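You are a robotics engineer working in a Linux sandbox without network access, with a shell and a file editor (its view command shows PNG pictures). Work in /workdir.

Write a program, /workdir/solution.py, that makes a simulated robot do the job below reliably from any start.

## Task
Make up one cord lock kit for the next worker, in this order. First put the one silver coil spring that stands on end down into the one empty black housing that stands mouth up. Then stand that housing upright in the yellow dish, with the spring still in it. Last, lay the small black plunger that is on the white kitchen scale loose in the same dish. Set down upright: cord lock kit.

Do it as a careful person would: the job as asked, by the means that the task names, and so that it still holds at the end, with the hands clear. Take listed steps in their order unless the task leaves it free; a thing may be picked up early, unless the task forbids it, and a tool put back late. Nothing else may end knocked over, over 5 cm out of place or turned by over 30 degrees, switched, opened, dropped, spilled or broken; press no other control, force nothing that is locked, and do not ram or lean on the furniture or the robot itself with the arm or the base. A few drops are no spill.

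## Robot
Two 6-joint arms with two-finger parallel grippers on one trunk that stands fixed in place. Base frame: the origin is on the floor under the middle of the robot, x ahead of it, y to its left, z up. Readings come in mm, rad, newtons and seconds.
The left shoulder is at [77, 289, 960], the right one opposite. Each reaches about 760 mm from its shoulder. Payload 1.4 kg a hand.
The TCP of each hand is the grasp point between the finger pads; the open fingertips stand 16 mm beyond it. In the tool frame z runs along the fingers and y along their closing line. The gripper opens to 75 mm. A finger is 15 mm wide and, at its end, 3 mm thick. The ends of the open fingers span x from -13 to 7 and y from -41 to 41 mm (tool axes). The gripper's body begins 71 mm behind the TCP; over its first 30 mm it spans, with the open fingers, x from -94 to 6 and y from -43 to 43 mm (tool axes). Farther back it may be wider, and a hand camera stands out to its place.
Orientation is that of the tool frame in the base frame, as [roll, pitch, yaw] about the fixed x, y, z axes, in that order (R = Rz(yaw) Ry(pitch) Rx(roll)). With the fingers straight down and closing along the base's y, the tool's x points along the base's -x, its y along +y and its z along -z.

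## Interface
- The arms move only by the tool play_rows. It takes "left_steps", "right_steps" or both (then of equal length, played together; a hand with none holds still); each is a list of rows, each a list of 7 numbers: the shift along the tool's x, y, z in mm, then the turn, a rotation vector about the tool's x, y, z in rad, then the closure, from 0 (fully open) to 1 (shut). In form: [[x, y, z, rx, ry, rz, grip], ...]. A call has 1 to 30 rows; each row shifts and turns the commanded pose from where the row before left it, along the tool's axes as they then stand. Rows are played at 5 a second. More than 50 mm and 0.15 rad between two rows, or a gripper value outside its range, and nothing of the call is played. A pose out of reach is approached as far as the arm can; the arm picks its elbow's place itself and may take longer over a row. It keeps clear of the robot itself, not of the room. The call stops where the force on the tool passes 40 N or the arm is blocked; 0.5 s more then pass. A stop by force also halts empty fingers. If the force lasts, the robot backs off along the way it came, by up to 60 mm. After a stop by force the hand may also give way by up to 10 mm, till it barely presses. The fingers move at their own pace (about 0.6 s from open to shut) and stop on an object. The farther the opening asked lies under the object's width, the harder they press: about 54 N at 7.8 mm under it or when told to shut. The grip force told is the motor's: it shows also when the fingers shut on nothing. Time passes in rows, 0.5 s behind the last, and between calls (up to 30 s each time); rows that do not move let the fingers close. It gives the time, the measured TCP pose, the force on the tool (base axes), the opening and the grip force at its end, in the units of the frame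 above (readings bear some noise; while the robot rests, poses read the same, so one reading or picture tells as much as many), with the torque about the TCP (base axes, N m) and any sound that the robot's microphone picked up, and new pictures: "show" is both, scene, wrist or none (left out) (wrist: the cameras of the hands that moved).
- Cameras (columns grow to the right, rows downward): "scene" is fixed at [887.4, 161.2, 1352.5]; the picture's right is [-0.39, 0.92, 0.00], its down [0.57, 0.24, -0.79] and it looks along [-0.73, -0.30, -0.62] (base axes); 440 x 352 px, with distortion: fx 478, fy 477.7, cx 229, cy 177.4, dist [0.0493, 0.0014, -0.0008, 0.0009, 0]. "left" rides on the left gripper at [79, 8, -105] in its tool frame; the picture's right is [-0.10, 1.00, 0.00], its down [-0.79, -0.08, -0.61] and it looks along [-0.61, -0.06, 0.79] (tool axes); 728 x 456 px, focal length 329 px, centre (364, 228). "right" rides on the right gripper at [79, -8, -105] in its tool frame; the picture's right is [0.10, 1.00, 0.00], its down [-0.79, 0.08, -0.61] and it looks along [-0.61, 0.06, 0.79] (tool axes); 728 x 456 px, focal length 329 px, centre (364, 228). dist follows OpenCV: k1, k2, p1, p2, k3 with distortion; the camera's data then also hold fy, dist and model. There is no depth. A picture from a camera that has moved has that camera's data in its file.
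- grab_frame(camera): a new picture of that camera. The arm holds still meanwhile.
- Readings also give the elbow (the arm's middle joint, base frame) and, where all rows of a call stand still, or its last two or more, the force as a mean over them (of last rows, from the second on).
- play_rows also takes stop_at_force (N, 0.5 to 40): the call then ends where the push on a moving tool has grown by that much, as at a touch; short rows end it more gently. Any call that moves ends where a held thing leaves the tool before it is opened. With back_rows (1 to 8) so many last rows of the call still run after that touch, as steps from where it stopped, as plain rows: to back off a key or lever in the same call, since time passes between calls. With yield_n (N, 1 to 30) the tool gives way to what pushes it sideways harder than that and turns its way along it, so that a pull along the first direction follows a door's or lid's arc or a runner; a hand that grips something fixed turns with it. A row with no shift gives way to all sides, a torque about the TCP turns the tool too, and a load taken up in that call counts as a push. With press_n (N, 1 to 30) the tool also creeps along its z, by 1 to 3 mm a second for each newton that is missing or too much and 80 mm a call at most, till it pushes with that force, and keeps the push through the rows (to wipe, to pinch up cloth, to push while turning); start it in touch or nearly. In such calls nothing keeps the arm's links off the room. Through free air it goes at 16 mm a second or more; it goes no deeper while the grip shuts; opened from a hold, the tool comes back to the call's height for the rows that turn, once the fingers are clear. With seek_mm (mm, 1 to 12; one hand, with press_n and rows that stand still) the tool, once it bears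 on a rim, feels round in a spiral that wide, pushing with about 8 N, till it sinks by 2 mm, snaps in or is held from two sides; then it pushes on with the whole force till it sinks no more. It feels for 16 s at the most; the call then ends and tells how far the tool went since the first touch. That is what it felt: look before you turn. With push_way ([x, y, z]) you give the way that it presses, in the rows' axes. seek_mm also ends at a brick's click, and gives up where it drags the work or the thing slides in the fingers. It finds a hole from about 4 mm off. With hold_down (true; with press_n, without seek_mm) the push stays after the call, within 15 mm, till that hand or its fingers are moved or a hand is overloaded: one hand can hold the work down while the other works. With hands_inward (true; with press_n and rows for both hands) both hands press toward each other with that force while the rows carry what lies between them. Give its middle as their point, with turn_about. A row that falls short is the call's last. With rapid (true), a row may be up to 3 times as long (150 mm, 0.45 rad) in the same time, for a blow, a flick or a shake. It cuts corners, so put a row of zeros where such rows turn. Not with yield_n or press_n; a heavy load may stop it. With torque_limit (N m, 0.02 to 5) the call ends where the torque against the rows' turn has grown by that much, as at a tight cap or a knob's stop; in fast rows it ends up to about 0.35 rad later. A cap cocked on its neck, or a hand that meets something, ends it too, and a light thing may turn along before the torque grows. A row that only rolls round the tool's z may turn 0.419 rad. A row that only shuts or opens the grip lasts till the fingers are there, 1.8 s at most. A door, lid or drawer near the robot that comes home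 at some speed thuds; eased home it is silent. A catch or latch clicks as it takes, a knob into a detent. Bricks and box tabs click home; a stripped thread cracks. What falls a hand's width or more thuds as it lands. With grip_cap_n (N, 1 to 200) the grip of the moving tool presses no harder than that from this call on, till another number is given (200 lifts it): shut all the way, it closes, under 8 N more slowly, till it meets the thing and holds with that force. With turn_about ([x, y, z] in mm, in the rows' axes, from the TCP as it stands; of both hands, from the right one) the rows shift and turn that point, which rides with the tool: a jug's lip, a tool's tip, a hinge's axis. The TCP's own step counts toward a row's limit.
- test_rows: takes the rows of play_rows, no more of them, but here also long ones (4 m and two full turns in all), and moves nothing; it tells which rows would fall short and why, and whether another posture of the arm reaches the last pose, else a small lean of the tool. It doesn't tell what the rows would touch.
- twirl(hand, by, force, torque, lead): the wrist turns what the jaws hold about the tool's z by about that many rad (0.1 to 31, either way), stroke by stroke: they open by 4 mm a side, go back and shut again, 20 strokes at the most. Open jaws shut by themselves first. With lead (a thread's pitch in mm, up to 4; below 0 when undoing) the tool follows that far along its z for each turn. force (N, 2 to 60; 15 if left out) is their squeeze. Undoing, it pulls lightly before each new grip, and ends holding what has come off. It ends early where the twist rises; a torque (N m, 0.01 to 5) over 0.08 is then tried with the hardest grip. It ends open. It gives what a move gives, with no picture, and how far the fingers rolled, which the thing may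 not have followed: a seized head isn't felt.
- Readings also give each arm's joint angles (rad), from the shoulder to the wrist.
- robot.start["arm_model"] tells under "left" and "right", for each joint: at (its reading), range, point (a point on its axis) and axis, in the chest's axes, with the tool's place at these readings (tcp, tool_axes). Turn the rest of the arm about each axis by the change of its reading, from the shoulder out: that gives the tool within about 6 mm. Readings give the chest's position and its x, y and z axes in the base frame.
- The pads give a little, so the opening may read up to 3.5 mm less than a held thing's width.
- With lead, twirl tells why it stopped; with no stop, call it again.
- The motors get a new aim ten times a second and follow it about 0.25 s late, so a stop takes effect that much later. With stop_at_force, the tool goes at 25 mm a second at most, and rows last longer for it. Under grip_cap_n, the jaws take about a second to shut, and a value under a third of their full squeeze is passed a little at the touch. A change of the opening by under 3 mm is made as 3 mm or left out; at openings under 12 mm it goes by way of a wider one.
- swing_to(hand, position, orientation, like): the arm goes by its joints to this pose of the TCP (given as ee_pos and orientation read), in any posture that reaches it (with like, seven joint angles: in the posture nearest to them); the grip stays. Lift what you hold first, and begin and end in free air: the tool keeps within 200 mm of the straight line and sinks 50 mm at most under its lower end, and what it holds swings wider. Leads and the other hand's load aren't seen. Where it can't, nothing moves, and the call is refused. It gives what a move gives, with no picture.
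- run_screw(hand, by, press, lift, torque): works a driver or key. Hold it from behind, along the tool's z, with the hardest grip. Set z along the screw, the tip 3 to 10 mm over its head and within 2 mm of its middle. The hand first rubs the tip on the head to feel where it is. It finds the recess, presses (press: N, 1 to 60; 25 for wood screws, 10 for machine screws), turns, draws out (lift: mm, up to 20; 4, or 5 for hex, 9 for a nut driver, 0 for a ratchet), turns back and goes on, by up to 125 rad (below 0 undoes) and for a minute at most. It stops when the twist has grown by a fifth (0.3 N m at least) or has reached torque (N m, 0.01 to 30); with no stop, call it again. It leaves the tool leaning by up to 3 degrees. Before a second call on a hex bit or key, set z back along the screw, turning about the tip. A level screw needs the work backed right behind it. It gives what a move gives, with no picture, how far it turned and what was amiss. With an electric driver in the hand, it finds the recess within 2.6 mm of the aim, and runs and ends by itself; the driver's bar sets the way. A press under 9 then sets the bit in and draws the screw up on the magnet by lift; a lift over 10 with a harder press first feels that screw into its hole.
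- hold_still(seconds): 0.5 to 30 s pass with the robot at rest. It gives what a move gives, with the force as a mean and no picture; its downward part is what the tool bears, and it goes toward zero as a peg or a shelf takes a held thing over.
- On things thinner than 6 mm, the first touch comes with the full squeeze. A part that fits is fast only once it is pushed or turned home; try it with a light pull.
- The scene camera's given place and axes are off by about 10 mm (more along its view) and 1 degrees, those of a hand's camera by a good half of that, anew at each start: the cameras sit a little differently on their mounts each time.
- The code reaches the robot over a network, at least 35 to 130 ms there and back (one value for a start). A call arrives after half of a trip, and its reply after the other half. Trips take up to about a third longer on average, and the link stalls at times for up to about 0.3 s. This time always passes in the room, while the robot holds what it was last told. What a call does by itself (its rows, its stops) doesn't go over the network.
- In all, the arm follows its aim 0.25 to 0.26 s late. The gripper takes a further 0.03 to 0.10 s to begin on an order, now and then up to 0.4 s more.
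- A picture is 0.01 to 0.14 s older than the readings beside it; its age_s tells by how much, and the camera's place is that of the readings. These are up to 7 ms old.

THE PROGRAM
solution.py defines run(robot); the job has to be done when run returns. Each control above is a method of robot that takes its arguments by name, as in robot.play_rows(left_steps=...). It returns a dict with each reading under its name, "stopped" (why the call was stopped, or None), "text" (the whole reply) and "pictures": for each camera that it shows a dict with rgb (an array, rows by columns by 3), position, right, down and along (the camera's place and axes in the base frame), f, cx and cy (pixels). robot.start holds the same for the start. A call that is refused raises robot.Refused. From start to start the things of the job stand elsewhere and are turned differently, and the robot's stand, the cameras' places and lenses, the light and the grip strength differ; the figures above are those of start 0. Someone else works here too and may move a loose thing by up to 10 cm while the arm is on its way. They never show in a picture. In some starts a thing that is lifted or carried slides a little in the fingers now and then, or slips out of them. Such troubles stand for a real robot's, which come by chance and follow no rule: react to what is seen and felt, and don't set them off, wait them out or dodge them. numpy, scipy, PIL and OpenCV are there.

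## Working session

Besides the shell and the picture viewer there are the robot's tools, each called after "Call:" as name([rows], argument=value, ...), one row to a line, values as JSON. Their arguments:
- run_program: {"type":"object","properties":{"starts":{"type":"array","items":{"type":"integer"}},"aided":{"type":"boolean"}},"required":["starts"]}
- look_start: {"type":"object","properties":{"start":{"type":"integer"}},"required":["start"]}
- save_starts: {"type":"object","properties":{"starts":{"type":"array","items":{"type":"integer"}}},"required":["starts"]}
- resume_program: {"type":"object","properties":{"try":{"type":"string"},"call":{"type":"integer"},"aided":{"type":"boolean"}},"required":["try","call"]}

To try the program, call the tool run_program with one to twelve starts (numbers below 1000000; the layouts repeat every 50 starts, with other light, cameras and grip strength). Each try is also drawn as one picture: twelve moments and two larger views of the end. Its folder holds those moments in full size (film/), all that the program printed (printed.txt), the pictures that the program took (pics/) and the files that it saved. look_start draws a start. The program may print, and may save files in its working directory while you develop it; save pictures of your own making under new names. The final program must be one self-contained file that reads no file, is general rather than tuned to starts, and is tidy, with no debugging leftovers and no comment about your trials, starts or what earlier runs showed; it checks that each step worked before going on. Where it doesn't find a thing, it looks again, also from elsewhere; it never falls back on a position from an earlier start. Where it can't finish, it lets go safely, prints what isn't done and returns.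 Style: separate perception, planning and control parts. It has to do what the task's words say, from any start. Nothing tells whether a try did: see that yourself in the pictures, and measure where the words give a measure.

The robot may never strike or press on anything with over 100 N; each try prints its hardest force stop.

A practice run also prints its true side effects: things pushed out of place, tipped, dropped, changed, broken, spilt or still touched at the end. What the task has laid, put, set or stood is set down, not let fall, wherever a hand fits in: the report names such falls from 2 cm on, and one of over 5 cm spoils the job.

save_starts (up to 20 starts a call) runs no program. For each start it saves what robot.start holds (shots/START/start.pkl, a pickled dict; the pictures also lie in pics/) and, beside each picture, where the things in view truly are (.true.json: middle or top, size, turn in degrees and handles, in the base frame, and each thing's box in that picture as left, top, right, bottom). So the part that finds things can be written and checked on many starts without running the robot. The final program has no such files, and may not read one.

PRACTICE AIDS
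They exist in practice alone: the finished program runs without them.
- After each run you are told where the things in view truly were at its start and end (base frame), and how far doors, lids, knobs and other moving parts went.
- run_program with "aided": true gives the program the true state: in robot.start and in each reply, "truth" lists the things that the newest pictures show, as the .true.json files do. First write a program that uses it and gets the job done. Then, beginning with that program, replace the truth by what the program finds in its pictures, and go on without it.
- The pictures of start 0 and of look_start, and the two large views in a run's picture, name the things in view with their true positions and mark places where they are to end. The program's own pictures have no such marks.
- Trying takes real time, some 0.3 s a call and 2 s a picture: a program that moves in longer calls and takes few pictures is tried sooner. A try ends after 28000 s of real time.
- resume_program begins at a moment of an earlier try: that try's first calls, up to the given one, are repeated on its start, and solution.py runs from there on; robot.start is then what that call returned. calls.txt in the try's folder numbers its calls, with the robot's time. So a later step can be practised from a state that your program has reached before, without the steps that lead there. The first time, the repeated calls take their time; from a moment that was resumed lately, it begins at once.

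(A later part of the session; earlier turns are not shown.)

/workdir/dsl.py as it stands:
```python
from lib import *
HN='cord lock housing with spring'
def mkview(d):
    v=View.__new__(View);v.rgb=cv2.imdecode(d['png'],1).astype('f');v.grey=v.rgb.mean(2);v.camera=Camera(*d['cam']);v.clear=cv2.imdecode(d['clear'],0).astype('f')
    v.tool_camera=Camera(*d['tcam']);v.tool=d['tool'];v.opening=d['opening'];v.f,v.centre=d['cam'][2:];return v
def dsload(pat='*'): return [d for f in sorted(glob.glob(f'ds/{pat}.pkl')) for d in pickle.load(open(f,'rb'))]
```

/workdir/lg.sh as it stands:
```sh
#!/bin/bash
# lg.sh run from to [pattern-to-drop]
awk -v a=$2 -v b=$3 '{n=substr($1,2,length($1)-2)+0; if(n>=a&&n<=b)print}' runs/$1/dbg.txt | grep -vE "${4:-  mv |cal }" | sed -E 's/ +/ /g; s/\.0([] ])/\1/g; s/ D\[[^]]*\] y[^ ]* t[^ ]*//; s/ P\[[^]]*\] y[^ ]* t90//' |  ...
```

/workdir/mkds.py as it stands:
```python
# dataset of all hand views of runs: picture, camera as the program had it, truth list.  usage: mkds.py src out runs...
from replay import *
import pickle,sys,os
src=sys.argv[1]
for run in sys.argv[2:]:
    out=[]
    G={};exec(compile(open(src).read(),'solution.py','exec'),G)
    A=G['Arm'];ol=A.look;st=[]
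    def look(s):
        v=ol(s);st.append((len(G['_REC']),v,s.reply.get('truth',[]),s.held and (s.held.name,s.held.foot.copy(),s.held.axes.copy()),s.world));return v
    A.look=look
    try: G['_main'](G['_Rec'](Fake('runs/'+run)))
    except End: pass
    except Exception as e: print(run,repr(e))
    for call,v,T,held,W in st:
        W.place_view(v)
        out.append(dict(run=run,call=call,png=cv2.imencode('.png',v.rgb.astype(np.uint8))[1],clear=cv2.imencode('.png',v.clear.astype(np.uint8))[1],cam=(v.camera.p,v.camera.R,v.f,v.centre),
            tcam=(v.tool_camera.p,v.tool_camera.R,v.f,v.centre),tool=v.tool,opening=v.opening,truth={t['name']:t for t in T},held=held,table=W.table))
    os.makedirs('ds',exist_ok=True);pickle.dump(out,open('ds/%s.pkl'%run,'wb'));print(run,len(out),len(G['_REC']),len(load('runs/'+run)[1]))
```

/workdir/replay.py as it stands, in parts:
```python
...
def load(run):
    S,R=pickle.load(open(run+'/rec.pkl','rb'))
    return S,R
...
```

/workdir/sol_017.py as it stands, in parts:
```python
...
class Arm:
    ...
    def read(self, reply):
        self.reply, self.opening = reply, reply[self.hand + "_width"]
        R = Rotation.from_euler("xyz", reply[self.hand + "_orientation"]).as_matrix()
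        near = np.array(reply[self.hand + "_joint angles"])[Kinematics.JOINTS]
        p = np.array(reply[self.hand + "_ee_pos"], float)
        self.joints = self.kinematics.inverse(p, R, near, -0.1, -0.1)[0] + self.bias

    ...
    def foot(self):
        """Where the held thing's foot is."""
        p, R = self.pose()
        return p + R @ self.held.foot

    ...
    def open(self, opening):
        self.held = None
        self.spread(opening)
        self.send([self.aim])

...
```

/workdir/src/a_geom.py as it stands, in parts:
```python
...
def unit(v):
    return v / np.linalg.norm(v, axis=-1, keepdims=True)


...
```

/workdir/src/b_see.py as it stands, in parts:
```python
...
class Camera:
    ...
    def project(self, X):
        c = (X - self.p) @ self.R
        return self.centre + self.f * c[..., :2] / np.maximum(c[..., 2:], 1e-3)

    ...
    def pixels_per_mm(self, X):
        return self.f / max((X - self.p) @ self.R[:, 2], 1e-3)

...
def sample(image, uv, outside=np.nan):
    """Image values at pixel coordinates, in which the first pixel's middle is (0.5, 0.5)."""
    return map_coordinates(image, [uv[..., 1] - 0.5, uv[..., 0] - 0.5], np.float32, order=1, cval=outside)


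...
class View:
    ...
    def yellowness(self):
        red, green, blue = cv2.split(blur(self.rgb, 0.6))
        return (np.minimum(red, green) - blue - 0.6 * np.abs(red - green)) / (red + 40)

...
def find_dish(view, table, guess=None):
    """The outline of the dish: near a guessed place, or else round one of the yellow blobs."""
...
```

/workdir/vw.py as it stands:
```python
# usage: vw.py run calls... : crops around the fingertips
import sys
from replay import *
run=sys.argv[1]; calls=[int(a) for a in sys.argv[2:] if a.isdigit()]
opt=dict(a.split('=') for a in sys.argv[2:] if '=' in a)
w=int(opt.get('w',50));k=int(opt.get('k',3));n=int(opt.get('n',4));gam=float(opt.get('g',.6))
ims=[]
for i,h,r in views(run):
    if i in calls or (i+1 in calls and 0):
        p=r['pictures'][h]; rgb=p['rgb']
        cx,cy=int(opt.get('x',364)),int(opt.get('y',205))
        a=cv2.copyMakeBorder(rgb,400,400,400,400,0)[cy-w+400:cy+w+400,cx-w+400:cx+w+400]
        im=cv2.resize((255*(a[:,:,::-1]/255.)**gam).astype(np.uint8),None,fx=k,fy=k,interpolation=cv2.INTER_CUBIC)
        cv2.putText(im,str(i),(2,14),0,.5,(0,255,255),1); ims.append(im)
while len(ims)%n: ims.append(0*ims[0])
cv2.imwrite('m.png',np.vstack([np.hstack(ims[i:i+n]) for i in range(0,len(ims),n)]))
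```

Call:
run_program(starts=[17,16,1,5,6,7,8,12], aided=true)

```text
start 17: the program ran to its end; ended at 621 s after 313 calls; force stops 0; side effects: plunger is still touched; picture: runs/017_start17/film.png
truly, at the start (base frame, mm): coil spring middle [429.0, -93.0, 758.0], turned -10.0 degrees; housing pocket top [431.0, -64.0, 752.0], turned 102.0 degrees; cord lock housing with spring middle [431.0, -64.0, 762.0], turned 102.0 degrees; yellow dish top [727.0, 67.0, 757.0], turned 101.0 degrees; cord lock plunger middle [458.0, 170.0, 771.0], turned 90.0 degrees; kitchen scale middle [492.0, 200.0, 759.0], turned 90.0 degrees; kitchen scale tare button middle [578.0, 255.0, 769.0], slid to -0.0 (shut 0.0, open 2.0)
truly, at the end (base frame, mm): housing pocket top [674.0, 67.0, 759.0], turned -20.0 degrees; cord lock housing with spring middle [674.0, 67.0, 769.0], turned -20.0 degrees; yellow dish top [692.0, 75.0, 757.0], turned 98.0 degrees; cord lock plunger middle [295.0, 386.0, 973.0], turned 107.0 degrees; kitchen scale middle [492.0, 200.0, 759.0], turned 90.0 degrees; kitchen scale tare button middle [578.0, 255.0, 769.0], slid to -0.0 (shut 0.0, open 2.0); green drinking bottle middle [692.0, 350.0, 849.0], turned 90.0 degrees
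truly, parts that move: kitchen scale tare button slides from 0 (shut) to 2 (open) mm: -0 at the start, -0 to -0 on the way, -0 at the end; cord lock button slides from 0 (shut) to 4 (open) mm: -0 at the start, -0 to -0 on the way, -0 at the end
193 the housing is no longer where it was
221 the housing is no longer where it was
311 no spot in the dish is in reach

start 16: the program ran to its end; ended at 214 s after 120 calls; force stops 0; side effects: none; picture: runs/017_start16/film.png
truly, at the start (base frame, mm): coil spring middle [426.0, -119.0, 758.0], turned -59.0 degrees; housing pocket top [559.0, -20.0, 752.0], turned 90.0 degrees; cord lock housing with spring middle [559.0, -20.0, 762.0], turned 90.0 degrees; yellow dish top [702.0, -33.0, 757.0], turned -79.0 degrees; cord lock plunger middle [545.0, 120.0, 771.0], turned 90.0 degrees; kitchen scale middle [579.0, 150.0, 759.0], turned 90.0 degrees; yellow parts dish middle [702.0, -33.0, 769.0], turned -79.0 degrees
truly, at the end (base frame, mm): coil spring middle [589.0, 0.0, 753.0], turned 138.0 degrees; housing pocket top [560.0, -22.0, 760.0], turned -152.0 degrees; cord lock housing with spring middle [568.0, -18.0, 760.0], turned -152.0 degrees; yellow dish top [702.0, -33.0, 757.0], turned -79.0 degrees; cord lock plunger middle [545.0, 120.0, 771.0], turned 90.0 degrees; cord lock housing middle [615.0, 527.0, 756.0], turned 79.0 degrees; cord lock plunger middle [606.0, 555.0, 753.0], turned 119.0 degrees; cord lock plunger middle [630.0, 509.0, 753.0], turned 169.0 degrees; cord lock housing middle [640.0, 490.0, 756.0], turned 119.0 degrees; kitchen scale middle [579.0, 150.0, 759.0], turned 90.0 degrees; cord lock plunger middle [624.0, 551.0, 759.0], turned -11.0 degrees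; cord lock plunger middle [608.0, 576.0, 755.0], turned 146.0 degrees; cord lock plunger middle [624.0, 551.0, 753.0], turned -74.0 degrees
truly, parts that move: kitchen scale tare button slides from 0 (shut) to 2 (open) mm: -0 at the start, -0 to -0 on the way, -0 at the end
118 the housing was not found

start 1: the program ran to its end; ended at 353 s after 206 calls; force stops 0; side effects: none; picture: runs/017_start1/film.png
truly, at the start (base frame, mm): coil spring middle [468.0, -225.0, 758.0], turned -161.0 degrees; housing pocket top [393.0, -80.0, 752.0], turned -117.0 degrees; cord lock housing with spring middle [393.0, -80.0, 762.0], turned -117.0 degrees; yellow dish top [533.0, -80.0, 757.0], turned 167.0 degrees; cord lock plunger middle [481.0, 70.0, 771.0], turned 90.0 degrees; kitchen scale middle [515.0, 100.0, 759.0], turned 90.0 degrees; yellow parts dish middle [533.0, -80.0, 769.0], turned 167.0 degrees; kitchen scale tare button middle [601.0, 155.0, 769.0], slid to -0.0 (shut 0.0, open 2.0); green drinking bottle middle [715.0, 250.0, 849.0], turned 90.0 degrees
truly, at the end (base frame, mm): coil spring middle [530.0, -98.0, 779.0], turned -156.0 degrees; housing pocket top [531.0, -98.0, 759.0], turned -156.0 degrees; cord lock housing with spring middle [531.0, -98.0, 769.0], turned -156.0 degrees; yellow dish top [533.0, -80.0, 757.0], turned 167.0 degrees; cord lock plunger middle [548.0, -66.0, 760.0], turned 135.0 degrees; kitchen scale middle [515.0, 100.0, 759.0], turned 90.0 degrees
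truly, parts that move: kitchen scale tare button slides from 0 (shut) to 2 (open) mm: -0 at the start, -0 to -0 on the way, -0 at the end

start 5: the program ran to its end; ended at 386 s after 214 calls; force stops 0; side effects: none; picture: runs/017_start5/film.png
truly, at the start (base frame, mm): coil spring middle [411.0, -25.0, 758.0], turned 45.0 degrees; housing pocket top [368.0, 61.0, 752.0], turned 133.0 degrees; cord lock housing with spring middle [368.0, 61.0, 762.0], turned 133.0 degrees; yellow dish top [610.0, 123.0, 757.0], turned -60.0 degrees; cord lock plunger middle [366.0, 240.0, 771.0], turned 90.0 degrees; kitchen scale middle [400.0, 270.0, 759.0], turned 90.0 degrees; kitchen scale tare button middle [486.0, 325.0, 769.0], slid to -0.0 (shut 0.0, open 2.0); bottle cap middle [600.0, 420.0, 940.0], turned 90.0 degrees; green drinking bottle middle [600.0, 420.0, 849.0], turned 90.0 degrees; yellow parts dish middle [610.0, 123.0, 769.0], turned -60.0 degrees; hand brush middle [700.0, -20.0, 789.0], turned 180.0 degrees
truly, at the end (base frame, mm): housing pocket top [594.0, 114.0, 759.0], turned -18.0 degrees; cord lock housing with spring middle [594.0, 114.0, 769.0], turned -18.0 degrees; yellow dish top [610.0, 123.0, 757.0], turned -60.0 degrees; cord lock plunger middle [594.0, 142.0, 760.0], turned 72.0 degrees; kitchen scale middle [400.0, 270.0, 759.0], turned 90.0 degrees; kitchen scale tare button middle [486.0, 325.0, 769.0], slid to -0.0 (shut 0.0, open 2.0); bottle cap middle [600.0, 420.0, 940.0], turned 90.0 degrees; green drinking bottle middle [600.0, 420.0, 849.0], turned 90.0 degrees
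truly, parts that move: kitchen scale tare button slides from 0 (shut) to 2 (open) mm: -0 at the start, -0 to -0 on the way, -0 at the end

start 6: the program ran to its end; ended at 357 s after 186 calls; force stops 0; side effects: none; picture: runs/017_start6/film.png
truly, at the start (base frame, mm): coil spring middle [438.0, -34.0, 758.0], turned 93.0 degrees; housing pocket top [370.0, -138.0, 752.0], turned 154.0 degrees; cord lock housing with spring middle [370.0, -138.0, 762.0], turned 154.0 degrees; yellow dish top [644.0, -17.0, 757.0], turned 128.0 degrees; cord lock plunger middle [384.0, 120.0, 771.0], turned 90.0 degrees; kitchen scale middle [418.0, 150.0, 759.0], turned 90.0 degrees; kitchen scale tare button middle [504.0, 205.0, 769.0], slid to -0.0 (shut 0.0, open 2.0); bottle cap middle [618.0, 300.0, 940.0], turned 90.0 degrees; hand brush middle [718.0, -140.0, 789.0], turned 180.0 degrees; green drinking bottle middle [618.0, 300.0, 849.0], turned 90.0 degrees; yellow parts dish middle [644.0, -17.0, 769.0], turned 128.0 degrees
truly, at the end (base frame, mm): housing pocket top [640.0, -36.0, 759.0], turned -154.0 degrees; cord lock housing with spring middle [640.0, -36.0, 769.0], turned -154.0 degrees; yellow dish top [644.0, -17.0, 757.0], turned 128.0 degrees; cord lock plunger middle [622.0, -13.0, 760.0], turned 115.0 degrees; kitchen scale middle [418.0, 150.0, 759.0], turned 90.0 degrees; kitchen scale tare button middle [504.0, 205.0, 769.0], slid to -0.0 (shut 0.0, open 2.0)
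truly, parts that move: kitchen scale tare button slides from 0 (shut) to 2 (open) mm: -0 at the start, -0 to -0 on the way, -0 at the end

start 7: the program ran to its end; ended at 372 s after 211 calls; force stops 0; side effects: none; picture: runs/017_start7/film.png
truly, at the start (base frame, mm): coil spring middle [420.0, -108.0, 758.0], turned -110.0 degrees; housing pocket top [366.0, -59.0, 752.0], turned -128.0 degrees; cord lock housing with spring middle [366.0, -59.0, 762.0], turned -128.0 degrees; yellow dish top [667.0, 24.0, 757.0], turned -68.0 degrees; cord lock plunger middle [416.0, 170.0, 771.0], turned 90.0 degrees; kitchen scale middle [450.0, 200.0, 759.0], turned 90.0 degrees; kitchen scale tare button middle [536.0, 255.0, 769.0], slid to -0.0 (shut 0.0, open 2.0)
truly, at the end (base frame, mm): housing pocket top [649.0, 17.0, 759.0], turned 155.0 degrees; cord lock housing with spring middle [649.0, 17.0, 769.0], turned 155.0 degrees; yellow dish top [667.0, 24.0, 757.0], turned -68.0 degrees; cord lock plunger middle [668.0, 48.0, 760.0], turned 65.0 degrees; kitchen scale middle [450.0, 200.0, 759.0], turned 90.0 degrees; kitchen scale tare button middle [536.0, 255.0, 769.0], slid to -0.0 (shut 0.0, open 2.0); bottle cap middle [650.0, 350.0, 940.0], turned 90.0 degrees; green drinking bottle middle [650.0, 350.0, 849.0], turned 90.0 degrees; cord lock housing middle [615.0, 577.0, 756.0], turned 79.0 degrees; cord lock housing middle [640.0, 540.0, 756.0], turned 119.0 degrees; cord lock plunger middle [630.0, 559.0, 753.0], turned 169.0 degrees
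truly, parts that move: kitchen scale tare button slides from 0 (shut) to 2 (open) mm: -0 at the start, -0 to -0 on the way, -0 at the end

start 8: the program ran to its end; ended at 329 s after 175 calls; force stops 0; side effects: none; picture: runs/017_start8/film.png
truly, at the start (base frame, mm): coil spring middle [344.0, -158.0, 758.0], turned -25.0 degrees; housing pocket top [456.0, -158.0, 752.0], turned -114.0 degrees; cord lock housing with spring middle [456.0, -158.0, 762.0], turned -114.0 degrees; yellow dish top [681.0, -128.0, 757.0], turned 164.0 degrees; cord lock plunger middle [416.0, 11.0, 771.0], turned 90.0 degrees; kitchen scale middle [450.0, 41.0, 759.0], turned 90.0 degrees; kitchen scale tare button middle [536.0, 96.0, 769.0], slid to -0.0 (shut 0.0, open 2.0); bottle cap middle [650.0, 191.0, 940.0], turned 90.0 degrees; green drinking bottle middle [650.0, 191.0, 849.0], turned 90.0 degrees; yellow parts dish middle [681.0, -128.0, 769.0], turned 164.0 degrees; hand brush middle [750.0, -249.0, 789.0], turned 180.0 degrees
truly, at the end (base frame, mm): coil spring middle [674.0, -147.0, 768.0], turned -33.0 degrees; housing pocket top [674.0, -147.0, 759.0], turned -164.0 degrees; cord lock housing with spring middle [674.0, -147.0, 769.0], turned -164.0 degrees; yellow dish top [681.0, -128.0, 757.0], turned 165.0 degrees; cord lock plunger middle [664.0, -121.0, 760.0], turned 99.0 degrees; bottle cap middle [650.0, 191.0, 940.0], turned 90.0 degrees; green drinking bottle middle [650.0, 191.0, 849.0], turned 90.0 degrees; kitchen scale tare button middle [536.0, 96.0, 769.0], slid to -0.0 (shut 0.0, open 2.0); kitchen scale middle [450.0, 41.0, 759.0], turned 90.0 degrees
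truly, parts that move: kitchen scale tare button slides from 0 (shut) to 2 (open) mm: -0 at the start, -0 to -0 on the way, -0 at the end

start 12: the program ran to its end; ended at 356 s after 185 calls; force stops 0; side effects: none; picture: runs/017_start12/film.png
truly, at the start (base frame, mm): coil spring middle [417.0, -170.0, 758.0], turned 151.0 degrees; housing pocket top [412.0, -116.0, 752.0], turned -42.0 degrees; cord lock housing with spring middle [412.0, -116.0, 762.0], turned -42.0 degrees; yellow dish top [549.0, -117.0, 757.0], turned -77.0 degrees; cord lock plunger middle [366.0, 30.0, 771.0], turned 90.0 degrees; kitchen scale middle [400.0, 60.0, 759.0], turned 90.0 degrees; kitchen scale tare button middle [486.0, 115.0, 769.0], slid to -0.0 (shut 0.0, open 2.0); bottle cap middle [600.0, 210.0, 940.0], turned 90.0 degrees; green drinking bottle middle [600.0, 210.0, 849.0], turned 90.0 degrees; yellow parts dish middle [549.0, -117.0, 769.0], turned -77.0 degrees; hand brush middle [700.0, -230.0, 789.0], turned 180.0 degrees
truly, at the end (base frame, mm): coil spring middle [550.0, -133.0, 768.0], turned 157.0 degrees; housing pocket top [548.0, -133.0, 759.0], turned 21.0 degrees; cord lock housing with spring middle [548.0, -133.0, 769.0], turned 21.0 degrees; yellow dish top [549.0, -117.0, 757.0], turned -77.0 degrees; cord lock plunger middle [524.0, -113.0, 760.0], turned 111.0 degrees; bottle cap middle [600.0, 210.0, 940.0], turned 90.0 degrees; green drinking bottle middle [600.0, 210.0, 849.0], turned 90.0 degrees; kitchen scale tare button middle [486.0, 115.0, 769.0], slid to -0.0 (shut 0.0, open 2.0); kitchen scale middle [400.0, 60.0, 759.0], turned 90.0 degrees; cord lock housing middle [615.0, 527.0, 756.0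], turned 79.0 degrees; cord lock plunger middle [630.0, 509.0, 753.0], turned 169.0 degrees; cord lock housing middle [640.0, 490.0, 756.0], turned 119.0 degrees; yellow parts dish middle [549.0, -117.0, 769.0], turned -77.0 degrees
truly, parts that move: kitchen scale tare button slides from 0 (shut) to 2 (open) mm: -0 at the start, -0 to -0 on the way, -0 at the end
```

```bash
cd /workdir && awk '/SPRING/{f=1} f' runs/017_start1/dbg.txt | grep -vE "  mv |mouth" | head -42 | sed -E 's/ +/ /g; s/\.0([] ])/\1/g; s/ [DP]\[[^]]*\] y[^ ]* t[^ ]*//g' | cut -c1-130 | tail -34; echo; awk '/SPRING/{f=1} f' runs/017_start16/dbg.txt | grep -vE "  mv " | head -62 | sed -E 's/ +/ /g; s/\.0([] ])/\1/g; s/ [DP]\[[^]]*\] y[^ ]* t[^ ]*//g' | cut -c1-130 | tail -55
```

```text
[73] gripped spring 5.10 12.60 [ 0.4 0 25.6]
[75] truth S[ 469 -225 802] y-169 t3 H[394 -81 762] y-147 t0
[77] see housing [-0.9 1.4 0] 34 0.85 glint 0.37
[79] slide -0.94
[79] aim [ 0.5 -0.6 11.7]
[79] truth S[395 -79 793] y-146 t3 H[394 -81 762] y-147 t0
[81] slide -2.02
[81] aim [ 0.5 -0.5 6.7]
[81] truth S[395 -79 788] y-146 t3 H[394 -81 762] y-147 t0
[83] slide -2.01
[83] aim [ 1 -0 6.3]
[83] truth S[396 -79 788] y-145 t3 H[394 -81 762] y-147 t0
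[86] slide -4.47
[86] aim [ 4.4 0.6 -0.8]
[86] truth S[399 -78 781] y-145 t5 H[395 -80 763] y-147 t13
[89] slide -10.87
[89] aim [-0 -0 -7.9]
[89] truth S[395 -80 774] y-145 t5 H[393 -82 763] y-147 t17
[91] truth S[388 -85 772] y-147 t28 H[389 -84 762] y-147 t1
[94] see housing [-3.7 -4 0] 32 0.70 glint 2.92
[96] see housing [-2.1 2.1 0] 32 0.57 glint 6.11
[98] see housing [ 0.5 -3 0] 34 0.72 glint 2.63
[100] see dish [-2.8 -8.6 0.8] 0 0
[102] see dish [-0.5 0.8 0.9] 0 0
[102] HOUSING right [12 0]
[104] see housing [-3.2 -1.2 0] 36 0.72 glint 2.85
[106] see housing [-0.8 0.5 0] 34 0.53 glint 6.36
[109] see housing [-0 -2.4 0] 34 0.76 glint 2.25
[112] see housing [-0.8 0.3 0] 36 0.77 glint 2.03
[114] see housing [-0.8 -0.5 0] 36 0.70 glint 1.93
[116] see housing [ 0.3 -0 0] 34 0.69 glint 2.03
[116] take housing miss [ 0.8 -0.1 -0]
[117] gripped housing 11.20 20.40 [ 2.5 -0 24.9]
[119] truth S[390 -84 814] y-147 t27 H[391 -83 804] y-147 t0

[56] SPRING right [30 -0.5]
[58] see spring [-0 -0.9 -0] 0 0.29
[61] see spring [-0.5 0.1 -0] 0 0.18
[63] see spring [ 0.5 0.9 -0] 0 0.34
[65] see spring [-0.1 -0.1 -0] 0 0.26
[65] take spring miss [1.1 0.6 1.2]
[66] gripped spring 5.10 12.90 [ 7.4 0 26]
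[68] truth S[ 427 -120 805] y-63 t1 H[564 -19 762] y28 t0
[70] see housing [-0.7 1.3 -0] 27 0.78 glint 0.44
[72] slide -1.12
[72] mouth (array([ 1.0, -0.4, -0]), 34)
[72] aim [ 0 -0.7 11.1]
[72] truth S[564 -18 793] y-60 t0 H[564 -19 762] y28 t0
[74] slide -1.33
[74] mouth (array([ 0.3, -0.7, -0]), 22)
[74] aim [-0.7 -0.3 3.9]
[74] truth S[563 -19 786] y-60 t0 H[564 -19 762] y28 t0
[76] slide -1.12
[76] mouth (array([-0.3, 0.4, -0]), 21)
[76] aim [-1 0.4 4]
[76] truth S[564 -20 786] y-60 t0 H[564 -19 762] y28 t0
[78] slide -1.12
[78] mouth (array([-0.2, 0.0, -0]), 22)
[78] aim [-0.8 -0.3 4.1]
[78] truth S[563 -19 786] y-61 t0 H[564 -19 762] y28 t0
[80] slide -1.33
[80] mouth (array([ 0.1, 0.0, -0]), 23)
[80] aim [-0.5 -0 4.2]
[80] truth S[564 -19 786] y-60 t0 H[564 -19 762] y28 t0
[82] slide -1.12
[82] mouth (array([-2.7, -1.4, -0]), 21)
[82] aim [ 3.7 -0 1.2]
[82] truth S[567 -17 782] y-60 t1 H[560 -21 762] y28 t4
[85] slide 4.61
[85] mouth None
[85] aim [ 1.3 -0.3 -5.7]
[85] truth S[564 -19 775] y-61 t0 H[558 -22 763] y23 t36
[87] slide -11.78
[87] mouth None
[87] aim [ 0.7 -0.3 -5.1]
[87] truth S[564 -19 776] y-61 t0 H[558 -22 763] y23 t36
[89] truth S[589 0 753] y138 t90 H[568 -18 760] y-152 t92
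[92] see housing NOT FOUND 0.34
[94] see housing [-0.3 -6.1 0] 116 0.50 glint 1.41
[96] see housing NOT FOUND 0.36
[98] see housing NOT FOUND 0.21
[103] see housing NOT FOUND 0.36
[105] see housing [-8.7 -8.5 0] 112 0.47 glint 1.93
[107] see housing NOT FOUND 0.40
[109] see housing NOT FOUND 0.37
[118] TROUBLE the housing was not found
[119] truth S[589 0 753] y138 t90 H[568 -18 760] y-152 t92
```

```bash
cd /workdir && ./lg.sh 017_start1 76 91 "slide|mouth|truth"; ./lg.sh 017_start16 69 87 "slide|mouth|truth"; for r in runs/01[567]_start*; do [ -f $r/dbg.txt ] && echo -n "${r:5} " && grep " aim " $r/dbg.txt | sed -E 's/.*aim \[ *//; s/\]//; s/ +/,/g' | tr '\n' ' ' | cut -c1-210 && echo; done | grep -v '^$'
```

```text
[76] mv r 8 False lag [-0.4 10.3 -5.2 -1.2 2.5 -2.9] miss [-0.2 1.1 0.8]
[77] see housing [-0.9 1.4 0] 34 0.85 glint 0.37
[78] mv r 3 True lag [-1.6 -1.3 -3.4 3.7 0 -3] miss [ 0.6 -0.1 -0.5]
[79] aim [ 0.5 -0.6 11.7]
[80] mv r 2 True lag [-2.8 -1.9 1.8 -3.9 0.1 -0.7] miss [0.3 0.3 0.7]
[81] aim [ 0.5 -0.5 6.7]
[83] aim [ 1 -0 6.3]
[85] mv r 5 True lag [-2 3 5.8 3.3 0.2 -2.4] miss [ 4.3 -0.6 2.9]
[86] aim [ 4.4 0.6 -0.8]
[88] mv r 5 True lag [-2.9 -3.7 4.8 -3.5 0.2 -1] miss [ 0.3 0.3 -0.1]
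[89] aim [-0 -0 -7.9]
[69] mv r 8 False lag [ 3 10.4 -0.2 -3.6 -0.6 -2.5] miss [ 0.3 -0.7 2.3]
[70] see housing [-0.7 1.3 -0] 27 0.78 glint 0.44
[71] mv r 3 True lag [-0.3 -3 -2.5 2.3 -0.5 -1.8] miss [ 0 -0.3 -0.6]
[72] aim [ 0 -0.7 11.1]
[73] mv r 2 True lag [ 0 -3.4 -7.5 5.8 0.9 -0.4] miss [-0.7 -0.3 -2.1]
[74] aim [-0.7 -0.3 3.9]
[76] aim [-1 0.4 4]
[78] aim [-0.8 -0.3 4.1]
[80] aim [-0.5 -0 4.2]
[81] mv r 4 True lag [ 0 -0.3 3.5 3.7 0.6 -1.2] miss [ 2.7 -0.2 3.5]
[82] aim [ 3.7 -0 1.2]
[84] mv r 5 True lag [-0.7 1.8 -1.7 5.1 -0.7 -1.4] miss [1.3 0 2.4]
[85] aim [ 1.3 -0.3 -5.7]
[86] mv r 2 True lag [-0.6 4.4 -2.5 0.6 1.2 -1.4] miss [0.2 0 2.7]
[87] aim [ 0.7 -0.3 -5.1]
015_start11 -2.2,0.8,6.4 -0.1,-0.6,3.3 1.3,0.2,8.7 -0.1,-0.3,-3.1 1.8,0.4,-3.9 1.1,-1.5,16.4 -0.5,-0.1,5.1 2.2,1.1,-2.2 3.1,3.5,-2.0 -3.2,0.6,8.8 -3.1,0.1,1.6 -0.1,-1.2,6.2 1.1,0.1,10.1 -1.7,-0.3,0.6 -2.4,0.4,1.1 -2.8,-0.3
015_start13 -0.7,-0.1,12.1 -1.3,-0.2,6.2 0.4,-0.4,-4.1 0.3,-0.8,-7.8 
015_start15 
015_start16 
015_start17 -0.9,-1.1,11.5 1.2,-0.6,8.5 0.0,0.0,7.5 -1.0,-0.5,-3.4 0.4,-0.4,-7.6 
015_start2 -0.3,-0.4,12.1 -0.2,0.2,5.8 0.7,-0.1,-4.7 0.9,0.5,-6.3 0.3,0.4,-7.9 
015_start25 0.4,-0.1,12.3 1.7,0.7,7.6 1.7,-0.1,7.2 1.4,-0.7,-3.0 1.2,-1.3,-7.4 
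015_start9 0.5,0.6,13.1 0.4,-0.3,7.3 0.1,-0.1,8.0 -0.0,-0.0,-3.2 -0.4,0.0,-8.8 
016_start10 -1.8,-1.3,11.1 -0.5,-0.7,7.1 0.0,-0.1,7.7 -1.5,-0.1,-3.7 -0.5,0.1,-7.6 
016_start11 -0.3,-0.2,12.1 0.4,-0.3,9.8 1.7,0.0,8.3 -0.3,-0.1,-3.5 1.1,-0.2,-7.4 
016_start15 0.3,-0.7,13.4 0.5,-0.9,6.6 0.6,0.1,6.7 0.6,-0.1,-4.0 -0.2,0.0,-8.8 
016_start16 0.0,-0.1,12.3 0.1,-0.5,5.5 -0.5,-0.0,6.2 0.0,-0.5,-3.4 0.6,-0.6,-6.3 1.2,-0.3,-5.7 1.4,-0.5,-6.6 1.3,-1.0,-6.3 -0.3,-0.1,10.6 -0.2,-0.1,4.3 1.5,-0.5,-0.4 -0.2,-0.4,-8.0 
016_start3 0.3,-0.8,12.4 0.5,0.2,5.4 0.4,-0.1,5.8 -0.1,0.2,-3.8 -0.2,0.2,-8.1 
016_start9 -1.0,-0.1,12.5 -1.3,-0.9,5.6 -0.9,0.1,6.1 -0.0,-0.9,-2.8 0.2,-0.6,-7.5 
017_start1 0.5,-0.6,11.7 0.5,-0.5,6.7 1.0,-0.0,6.3 4.4,0.6,-0.8 -0.0,-0.0,-7.9 
017_start12 0.7,-0.7,12.4 -0.8,-0.7,6.1 -1.1,-0.3,6.1 -0.4,-0.1,7.3 -2.7,-0.4,-5.8 1.5,0.0,-8.2 
017_start16 0.0,-0.7,11.1 -0.7,-0.3,3.9 -1.0,0.4,4.0 -0.8,-0.3,4.1 -0.5,-0.0,4.2 3.7,-0.0,1.2 1.3,-0.3,-5.7 0.7,-0.3,-5.1 
017_start17 -2.3,-0.7,10.3 2.0,-1.5,5.9 -0.6,-0.9,4.5 -0.8,-0.0,4.5 -0.6,-0.2,-4.9 1.0,-0.0,-6.2 2.0,-0.0,-6.2 0.5,0.2,12.7 -1.1,-0.8,6.4 1.6,1.3,8.3 0.7,-0.1,6.4 0.7,-0.7,-2.9 -0.6,-0.2,-9.3 
017_start5 -0.4,0.2,11.9 0.7,-0.9,6.1 -0.9,-0.0,5.8 0.6,-0.4,-3.4 -0.8,-0.2,-10.6 
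017_start6 -0.4,0.9,11.3 -1.2,0.6,5.7 -0.7,-0.0,5.8 0.5,-0.4,-3.2 1.1,-0.1,-7.9 
017_start7 0.5,-0.9,11.4 0.1,-1.3,6.4 0.8,-0.5,6.5 -0.5,-0.1,6.8 -0.9,-0.1,-2.7 0.6,-0.6,-7.0 
017_start8 -2.3,1.2,10.6 -0.6,0.3,7.1 -1.7,0.1,5.5 -2.0,0.3,-5.6 0.1,0.1,-8.0 
```

```bash
cd /workdir && ./lg.sh 017_start17 140 313 "  mv |slide|mouth" | sed -E 's/ S\[[^]]*\] y[^ ]* t[^ ]*//' | cut -c1-110 | awk '!/see dish/' | head -90; grep -E "truth" runs/017_start17/dbg.txt | grep -o "D\[[^]]*\]" | uniq
```

```text
[140] cal left 5 5 [4, 6] [472.8 205.9 0] 745.69
[144] cal left 6 6 [4, 7] [472.3 206.6 0] 745.88
[148] cal left 7 7 [5, 8] [472.3 206.7 0] 745.91
[152] PULL left [-38.7 13.5 0]
[158] truth H[433 -62 762] y32 t0
[160] truth H[433 -62 762] y32 t0
[160] 3.00
[162] truth H[433 -62 762] y32 t0
[171] truth H[433 -62 762] y32 t0
[171] left 9.83
[173] see housing [ 4.3 -3.3 0] 34 0.80 glint 2.89
[175] see housing [-0.2 1.5 0] 36 0.77 glint 2.36
[179] HOUSING left [42 78.3]
[181] see housing [-1.6 -0.3 0] 30 0.80 glint 3.18
[183] see housing [-0.5 -0.6 0] 34 0.76 glint 2.85
[186] see housing [-1 1 0] 34 0.84 glint 0.70
[189] see housing [2.3 1.9 0] 34 0.84 glint 0.72
[191] see housing [2.1 0.9 0] 44 0.73 glint 0.90
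[193] see housing [22.2 13.6 0] 48 0.62 glint 1.50
[193] TROUBLE the housing is no longer where it was
[194] truth H[433 -62 762] y32 t0
[197] see housing [-21.9 -15.3 0] 32 0.80 glint 2.91
[199] see housing [-2.5 -1.7 0] 32 0.78 glint 2.24
[201] see housing [ 0.8 -0.9 0] 34 0.74 glint 3.27
[205] HOUSING left [42 78.1]
[207] see housing [-1.2 0.9 0] 32 0.80 glint 2.99
[209] see housing [1.3 0.5 0] 36 0.79 glint 2.06
[212] see housing [-3 -1 -0] 33 0.84 glint 0.70
[215] see housing [2.7 1.9 0] 34 0.85 glint 0.69
[217] see housing [1.5 1.4 0] 36 0.72 glint 0.78
[219] see housing [-0.4 -0.3 0] 38 0.71 glint 0.85
[219] take housing miss [-0.3 1.1 -1.8]
[221] see housing [32.9 19.6 0] 48 0.60 glint 1.55
[221] TROUBLE the housing is no longer where it was
[222] truth H[433 -62 762] y32 t0
[225] see housing [-29.6 -22.2 0] 30 0.77 glint 2.88
[227] see housing [-3.6 -0.6 0] 32 0.79 glint 2.52
[229] see housing [ 0 -0.4 0] 34 0.75 glint 3.28
[233] HOUSING left [42 77.5]
[235] see housing [-2 1.5 0] 32 0.77 glint 3.24
[237] see housing [1.3 0.9 0] 32 0.77 glint 2.18
[240] see housing [-1.8 0 -0] 33 0.85 glint 0.65
[243] see housing [2.3 1.4 0] 33 0.82 glint 0.69
[245] see housing [0.5 0.5 0] 36 0.79 glint 0.77
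[247] see housing [-0.1 0.2 0] 36 0.68 glint 0.82
[247] take housing miss [0 1.1 0]
[249] see housing [-0.1 0 0] 39 0.71 glint 0.83
[249] take housing miss [-0.2 -1.3 1.5]
[251] see housing [-5.1 -3 0] 46 0.59 glint 1.86
[251] take housing miss [-1.4 0.2 -0.8]
[252] gripped housing 11.20 21.90 [12.3 0 20.5]
[254] truth H[432 -61 805] y32 t0
[255] truth H[673 69 808] y-20 t0
[259] set [0 0.2 3]
[260] set [ 0.8 -0.5 0.8]
[260] set [ 0.8 -0.5 0.8]
[261] truth H[674 67 772] y-20 t0
[263] truth H[674 67 769] y-20 t0
[267] see housing [-2.8 4.5 0] 158 0.61 glint 4.17
[269] see housing [-1.9 -3.3 0] 162 0.73 glint 2.17
[271] see housing [0.9 3.9 0] 158 0.71 glint 2.03
[273] see plunger [-33.8 -28.1 -0] -179 0.44
[275] see plunger [ 0.1 -3 -0] 179 0.41
[277] see plunger [ 0.1 0.1 -0] -179 0.44
[277] PLUNGER left 42.00 23.00
[279] see plunger [ 0.7 -0.1 -0] -179 0.32
[281] see plunger [-2.1 1.5 -0] -179 0.37
[283] see plunger [-3 -0.1 -0] -180 0.32
[285] see plunger [-2.3 0.6 -0] 1 0.36
[285] take plunger miss [ 0.9 -0.2 1.4]
[287] see plunger [ 0.1 -0.2 -0] 0 0.31
[287] take plunger miss [-0.4 0.3 -0.9]
[288] gripped plunger 8.90 25.20 [ 6.9 0 17.1]
[290] truth H[674 67 769] y-20 t0
[291] truth H[674 67 769] y-20 t0 P[681 97 790] y70 t91
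[298] truth H[674 67 769] y-20 t0 P[691 95 803] y70 t89
[305] truth H[674 67 769] y-20 t0 P[690 94 803] y70 t89
[311] TROUBLE no spot in the dish is in reach
[312] truth H[674 67 769] y-20 t0 P[610 92 865] y81 t103
D[727.0  67.0 757.0]
D[731.0  62.0 772.0]
D[691.0  74.0 767.0]
D[692.0  75.0 757.0]
```

```bash
cd /workdir && ./lg.sh 017_start17 288 313 "truth" | cut -c1-110 | head -30; grep -E "see dish" runs/017_start17/dbg.txt | sed -E 's/ +/ /g; s/ 0 0$//; s/see dish//' | tr '\n' ' '; grep -A12 PULL runs/016_start9/dbg.txt | grep -o "^\[[0-9]*\].*D\[[^]]*\]" | sed -E 's/ +/ /g'; rm -f m.png; python vw.py runs/017_start17 158 160 162 221 292 299 w=130 k=2 n=3
```

```text
[288] gripped plunger 8.90 25.20 [ 6.9 0 17.1]
[289] mv l 3 False lag [ 2.9 -12.2 -9.3 7.4 3.4 2.3] miss [0.1 0.8 0.3]
[291] mv l 12 False lag [ -5.6 22.5 -38.7 19 -5.7 -8.8] miss [-3.2 -1.7 -2.2]
[292] see dish NOT FOUND 0
[293] mv l 1 False lag [ -7 -15.7 -5.5 -2.6 -7.1 -6.8] miss [ 4.4 -0.8 10]
[294] mv l 5 False lag [ 0.7 -14.1 -8.4 6.2 5.4 6] miss [-0.2 -1.7 -0.2]
[295] see dish [-3.6 0.1 2.4] 0 0
[296] mv l 2 False lag [ 2.3 21.4 -43.2 15.3 4.6 2.7] miss [-2.3 -0.4 -3.8]
[297] see dish [-2.2 -0.9 -0.8] 0 0
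[298] mv l 5 False lag [-3.6 2 7 -7.4 -8.9 -7] miss [1.7 0.2 0]
[299] see dish NOT FOUND 0
[300] mv l 1 False lag [ -1.6 -16.8 -0.8 -7.8 -3.1 -1.4] miss [ -7.6 0.4 -10.1]
[301] mv l 5 False lag [ -2.4 -9.8 -24.8 17.9 4.4 -1.9] miss [-0.6 -3.1 -2.4]
[302] see dish [-3.2 0.7 2] 0 0
[303] mv l 2 False lag [ -2.7 9.5 -15.1 9.6 4.1 0.2] miss [ 1.5 -3.3 -1.7]
[304] see dish [-2.9 -0.6 0] 0 0
[305] mv l 5 False lag [ -5.1 12.9 -12.3 4.2 -5.6 -3.7] miss [ 1 -1.1 1.1]
[306] see dish NOT FOUND 0
[307] mv l 1 False lag [-3.5 -9.5 -9.2 2.6 -5.4 -4.8] miss [0.8 0.8 3.7]
[308] mv l 5 False lag [ 4.6 -9.2 -28.3 21.1 4.2 3.9] miss [-0.5 0.4 -3]
[309] see dish [-3 0.4 2] 0 0
[310] mv l 2 False lag [ 2.3 -1.4 3.1 -5.9 9 4.9] miss [ 0.9 -1 -3.1]
[311] see dish [-0.5 -1.3 1.2] 0 0
[311] TROUBLE no spot in the dish is in reach
[313] mv l 13 False lag [ -0.6 -16 0.4 8.3 3.4 -4.3] miss [2.5 0.8 1.3]
[150]  [-24.1 4.2 6.0] [152]  [-5.3 -0.7 1.0] [154]  [-4.4 3.9 0.4] [156]  [-1.8 -0.5 1.4] [167]  [ 17.7 -11.5 9.0] [169]  [-16.8 3.8 0.4] [171]  [-1.1 5.2 0.4] [177]  [-4.6 2.0 1.2] [179]  [-3.1 -1.0 -0.1] [203]  [-3.0 3.8 1.1] [205]  [ 9.3 -6.8 9.2] [231]  [-4.6 3.6 1.2] [233]  [-3.0 -1.1 -0.6] [256]  [-2.3 0.5 -2.0] [292]  NOT FOUND 0 [295]  [-3.6 0.1 2.4] [297]  [-2.2 -0.9 -0.8] [299]  NOT FOUND 0 [302]  [-3.2 0.7 2.0] [304]  [-2.9 -0.6 0.0] [306]  NOT FOUND 0 [309]  [-3.0 0.4 2.0] [311]  [-0.5 -1.3 1.2] [101] truth D[725.0 -35.0 757.0]
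[103] truth D[728.0 -34.0 770.0]
[105] truth D[689.0 -53.0 766.0]
```

View /workdir/m.png

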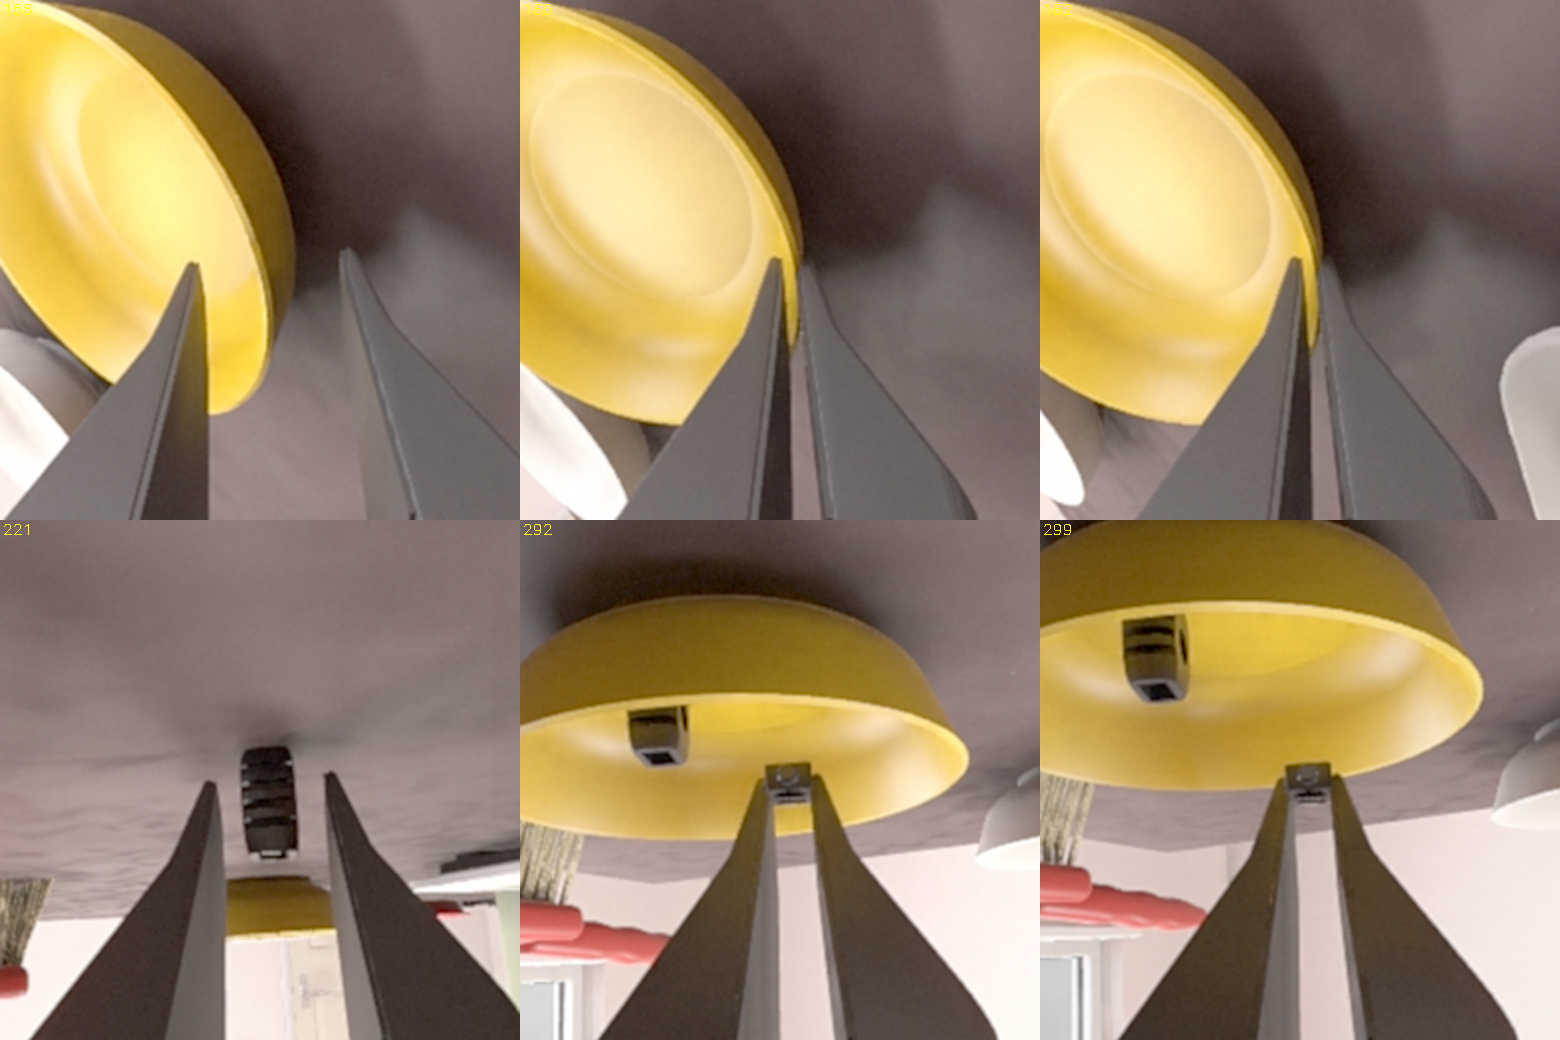

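```bash
cd /workdir && rm -rf runs/00[3-9]* runs/01[01]* runs/*/pics; (python mkds.py sol_017.py 017_start17 017_start1 017_start5 017_start6 017_start16 >/dev/null & python mkds.py sol_017.py 017_start7 017_start8 017_start12 >/dev/null; python mkds.py sol_016.py 016_start9 016_start3 > /dev/null; wait); cat > t38.py <<'E'
from dsl import *
N={'spring':('coil spring',8.5),'housing':(HN,12),'plunger':('cord lock plunger',3)}
for f in sorted(glob.glob('ds/01[67]*.pkl')):
    o=[]
    for d in pickle.load(open(f,'rb')):
        if d['held'] and N[d['held'][0]][0] in d['truth']:
            n,h=N[d['held'][0]];p,R=d['tool'];foot=p+R@d['held'][1];c=d['truth'][n]['centre']
            o.append('%s%d@%d:%+.0f'%(d['held'][0][0],d['call'],min(np.hypot(c[0]-60,c[1]-y) for y in(300,-300)),c[2]-h-750-(foot[2]-d['table'])))
    print(f[7:-4],' '.join(o))
E
python t38.py | cut -c1-420
```

```text
start3 h80@419:+1 s103@424:+0 s105@417:+0 s107@419:+0 s109@418:+0 s111@418:+0 s114@418:+0 s116@418:+1 h148@418:+1 h150@621:+2 h156@622:+3 p185@467:+0 p187@612:+1 p191@616:+1
start9 h46@437:+0 s69@382:+0 s71@437:+2 s73@436:+2 s75@436:+2 s77@436:+2 s80@438:+2 s82@437:+2 h137@440:+1 h139@660:+2 h145@661:+3 p205@510:-1 p207@664:+2 p209@541:+1 p211@583:+2 p213@665:+0 p217@665:+1Traceback (most recent call last):
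  File "/workdir/mkds.py", line 17, in <module>
    out.append(dict(run=run,call=call,png=cv2.imencode('.png',v.rgb.astype(np.uint8))[1],clear=cv2.imencode('.png',v.clear.astype(np.uint8))[1],cam=(v.camera.p,v.camera.R,v.f,v.centre),
                                                              ^^^^^^^^^^^^
AttributeError: 'NoneType' object has no attribute 'astype'
Traceback (most recent call last):
  File "/workdir/mkds.py", line 17, in <module>
    out.append(dict(run=run,call=call,png=cv2.imencode('.png',v.rgb.astype(np.uint8))[1],clear=cv2.imencode('.png',v.clear.astype(np.uint8))[1],cam=(v.camera.p,v.camera.R,v.f,v.centre),
                                                              ^^^^^^^^^^^^
AttributeError: 'NoneType' object has no attribute 'astype'
```

```bash
cd /workdir && python - <<'E'
s=open('mkds.py').read()
s=s.replace("s.world));return v","s.world,cv2.imencode('.png',v.rgb.astype(np.uint8))[1],cv2.imencode('.png',v.clear.astype(np.uint8))[1]));return v").replace("for call,v,T,held,W in st","for call,v,T,held,W,png,clear in st").replace("png=cv2.imencode('.png',v.rgb.astype(np.uint8))[1],clear=cv2.imencode('.png',v.clear.astype(np.uint8))[1]","png=png,clear=clear,play=v.play")
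open('mkds.py','w').write(s)
E
(python mkds.py sol_017.py 017_start17 017_start1 017_start5 017_start6 >/dev/null & python mkds.py sol_017.py 017_start7 017_start8 017_start12 017_start16 >/dev/null;  wait); python t38.py | tail -8 | sed -E 's/( s[0-9]+@[0-9]+:[-+][0-9]+)+( s[0-9]+@[0-9]+:[-+][0-9]+)/\2/'
```

```text
start1 h50@399:+0 s89@400:-1 h119@395:-2 h121@514:-2 h126@513:-1 p185@479:+0 p187@538:+2 p191@541:+1
start12 h52@399:+0 s95@399:-0 h125@396:-0 h127@515:+1 h133@515:+2 p164@607:-44 p166@607:-47 p170@607:-6
start16 h46@577:+0 s87@577:-1
start17 h50@442:+2 s111@442:+1 h254@442:-2 h256@656:+2 h261@656:+4 p290@419:-1 p292@655:-0 p295@548:+0 p297@584:+1 p299@663:+5 p302@548:-0 p304@588:+2 p306@662:+4 p309@548:+0 p311@588:+3 p312@588:+2
start5 h81@389:-1 s121@388:+0 h155@388:-0 h157@562:+1 h163@565:+2 p193@626:-47 p195@556:+1 p199@556:+2
start6 h54@349:+1 s90@350:+0 h124@348:+0 h126@636:+2 h132@636:+2 p163@373:-2 p165@635:+1 p169@631:+1
start7 h50@390:-1 s90@392:-1 h143@390:-2 h145@657:+1 h149@653:+1 p181@385:-2 p183@661:+3 p186@542:-1 p188@577:-0 p190@661:-0 p194@658:+1
start8 h52@420:+1 s88@420:+2 h118@419:+1 h120@631:+2 h125@633:+2 p154@456:+4 p156@629:+6 p160@632:+7
```

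```bash
cd /workdir && cat > t39.py <<'E'
from dsl import *
Z=np.array([0,3,5,8,11,14,18,22,26,30,34,36]);out=[]
for d in dsload('01[67]*'):
    if 'yellow dish' not in d['truth'] or d['call']<20 or d['truth']['yellow dish']['top'][2]!=757: continue
    v=mkview(d);c=np.array(d['truth']['yellow dish']['top'])
    w=unit(v.camera.p-c);dist=np.linalg.norm(v.camera.p-c)
    if w[2]>.62 or dist>260: continue
    e=find_dish(v,d['table'],np.r_[c[:2],d['table']])
    if e is None: print(d['run'],d['call'],'none',end=' ');continue
    y=v.yellowness();bad=((y<.2)&(v.clear>.5)).astype('f');az=np.arctan2(w[1],w[0]);row=[]
    for z in Z:
        rr=np.arange(25,64,.25);A=az+np.linspace(-1.5,1.5,31)
        P=e.place+np.stack([rr[:,None]*np.cos(A),rr[:,None]*np.sin(A),np.full((len(rr),31),z)],-1)@e.axes.T
        b=sample(bad,v.camera.project(P),0).mean(1)
        k=np.argmax(b>.12);row.append(rr[k]-1.5/v.camera.pixels_per_mm(e.place) if k else np.nan)
    out.append([w[2]]+row)
out=np.array(out);print(len(out));print(Z)
for lo,hi in((0,.4),(.4,.5),(.5,.62)):
    k=(out[:,0]>lo)&(out[:,0]<=hi);print(k.sum(),np.nanmedian(out[k,1:],0))
E
python t39.py 2>/dev/null
```

```text
016_start3 156 none 016_start3 158 none 016_start3 191 none 016_start3 193 none 016_start9 147 none 016_start9 207 none 016_start9 213 none 016_start9 217 none 016_start9 219 none 017_start1 52 none 017_start1 178 none 017_start1 180 none 017_start12 42 none 017_start12 44 none 017_start12 52 none 017_start12 54 none 017_start12 70 none 017_start12 72 none 017_start12 74 none 017_start12 76 none 017_start16 32 none 017_start16 34 none 017_start16 36 none 017_start16 38 none 017_start17 261 none 017_start17 263 none 017_start17 292 none 017_start17 299 none 017_start5 65 none 017_start5 67 none 017_start5 69 none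 017_start5 71 none 017_start5 73 none 017_start6 132 none 017_start6 134 none 017_start6 169 none 017_start6 171 none 017_start7 149 none 017_start7 151 none 017_start7 183 none 017_start7 194 none 017_start7 196 none 017_start8 125 none 017_start8 127 none 017_start8 160 none 017_start8 162 none 61
[ 0  3  5  8 11 14 18 22 26 30 34 36]
13 [30.16 35.16 38.16 42.91 46.91 49.91 52.16 28.16 31.56 40.48 29.32 36.31]
16 [30.18 34.72 37.82 40.93 39.96 37.37 32.36 36.53 45.04 50.28 57.04 58.56]
32 [31.92 34.92 37.07 39.41 43.69 45.92 49.22 47.25 53.69 56.56 57.9  58.15]
```

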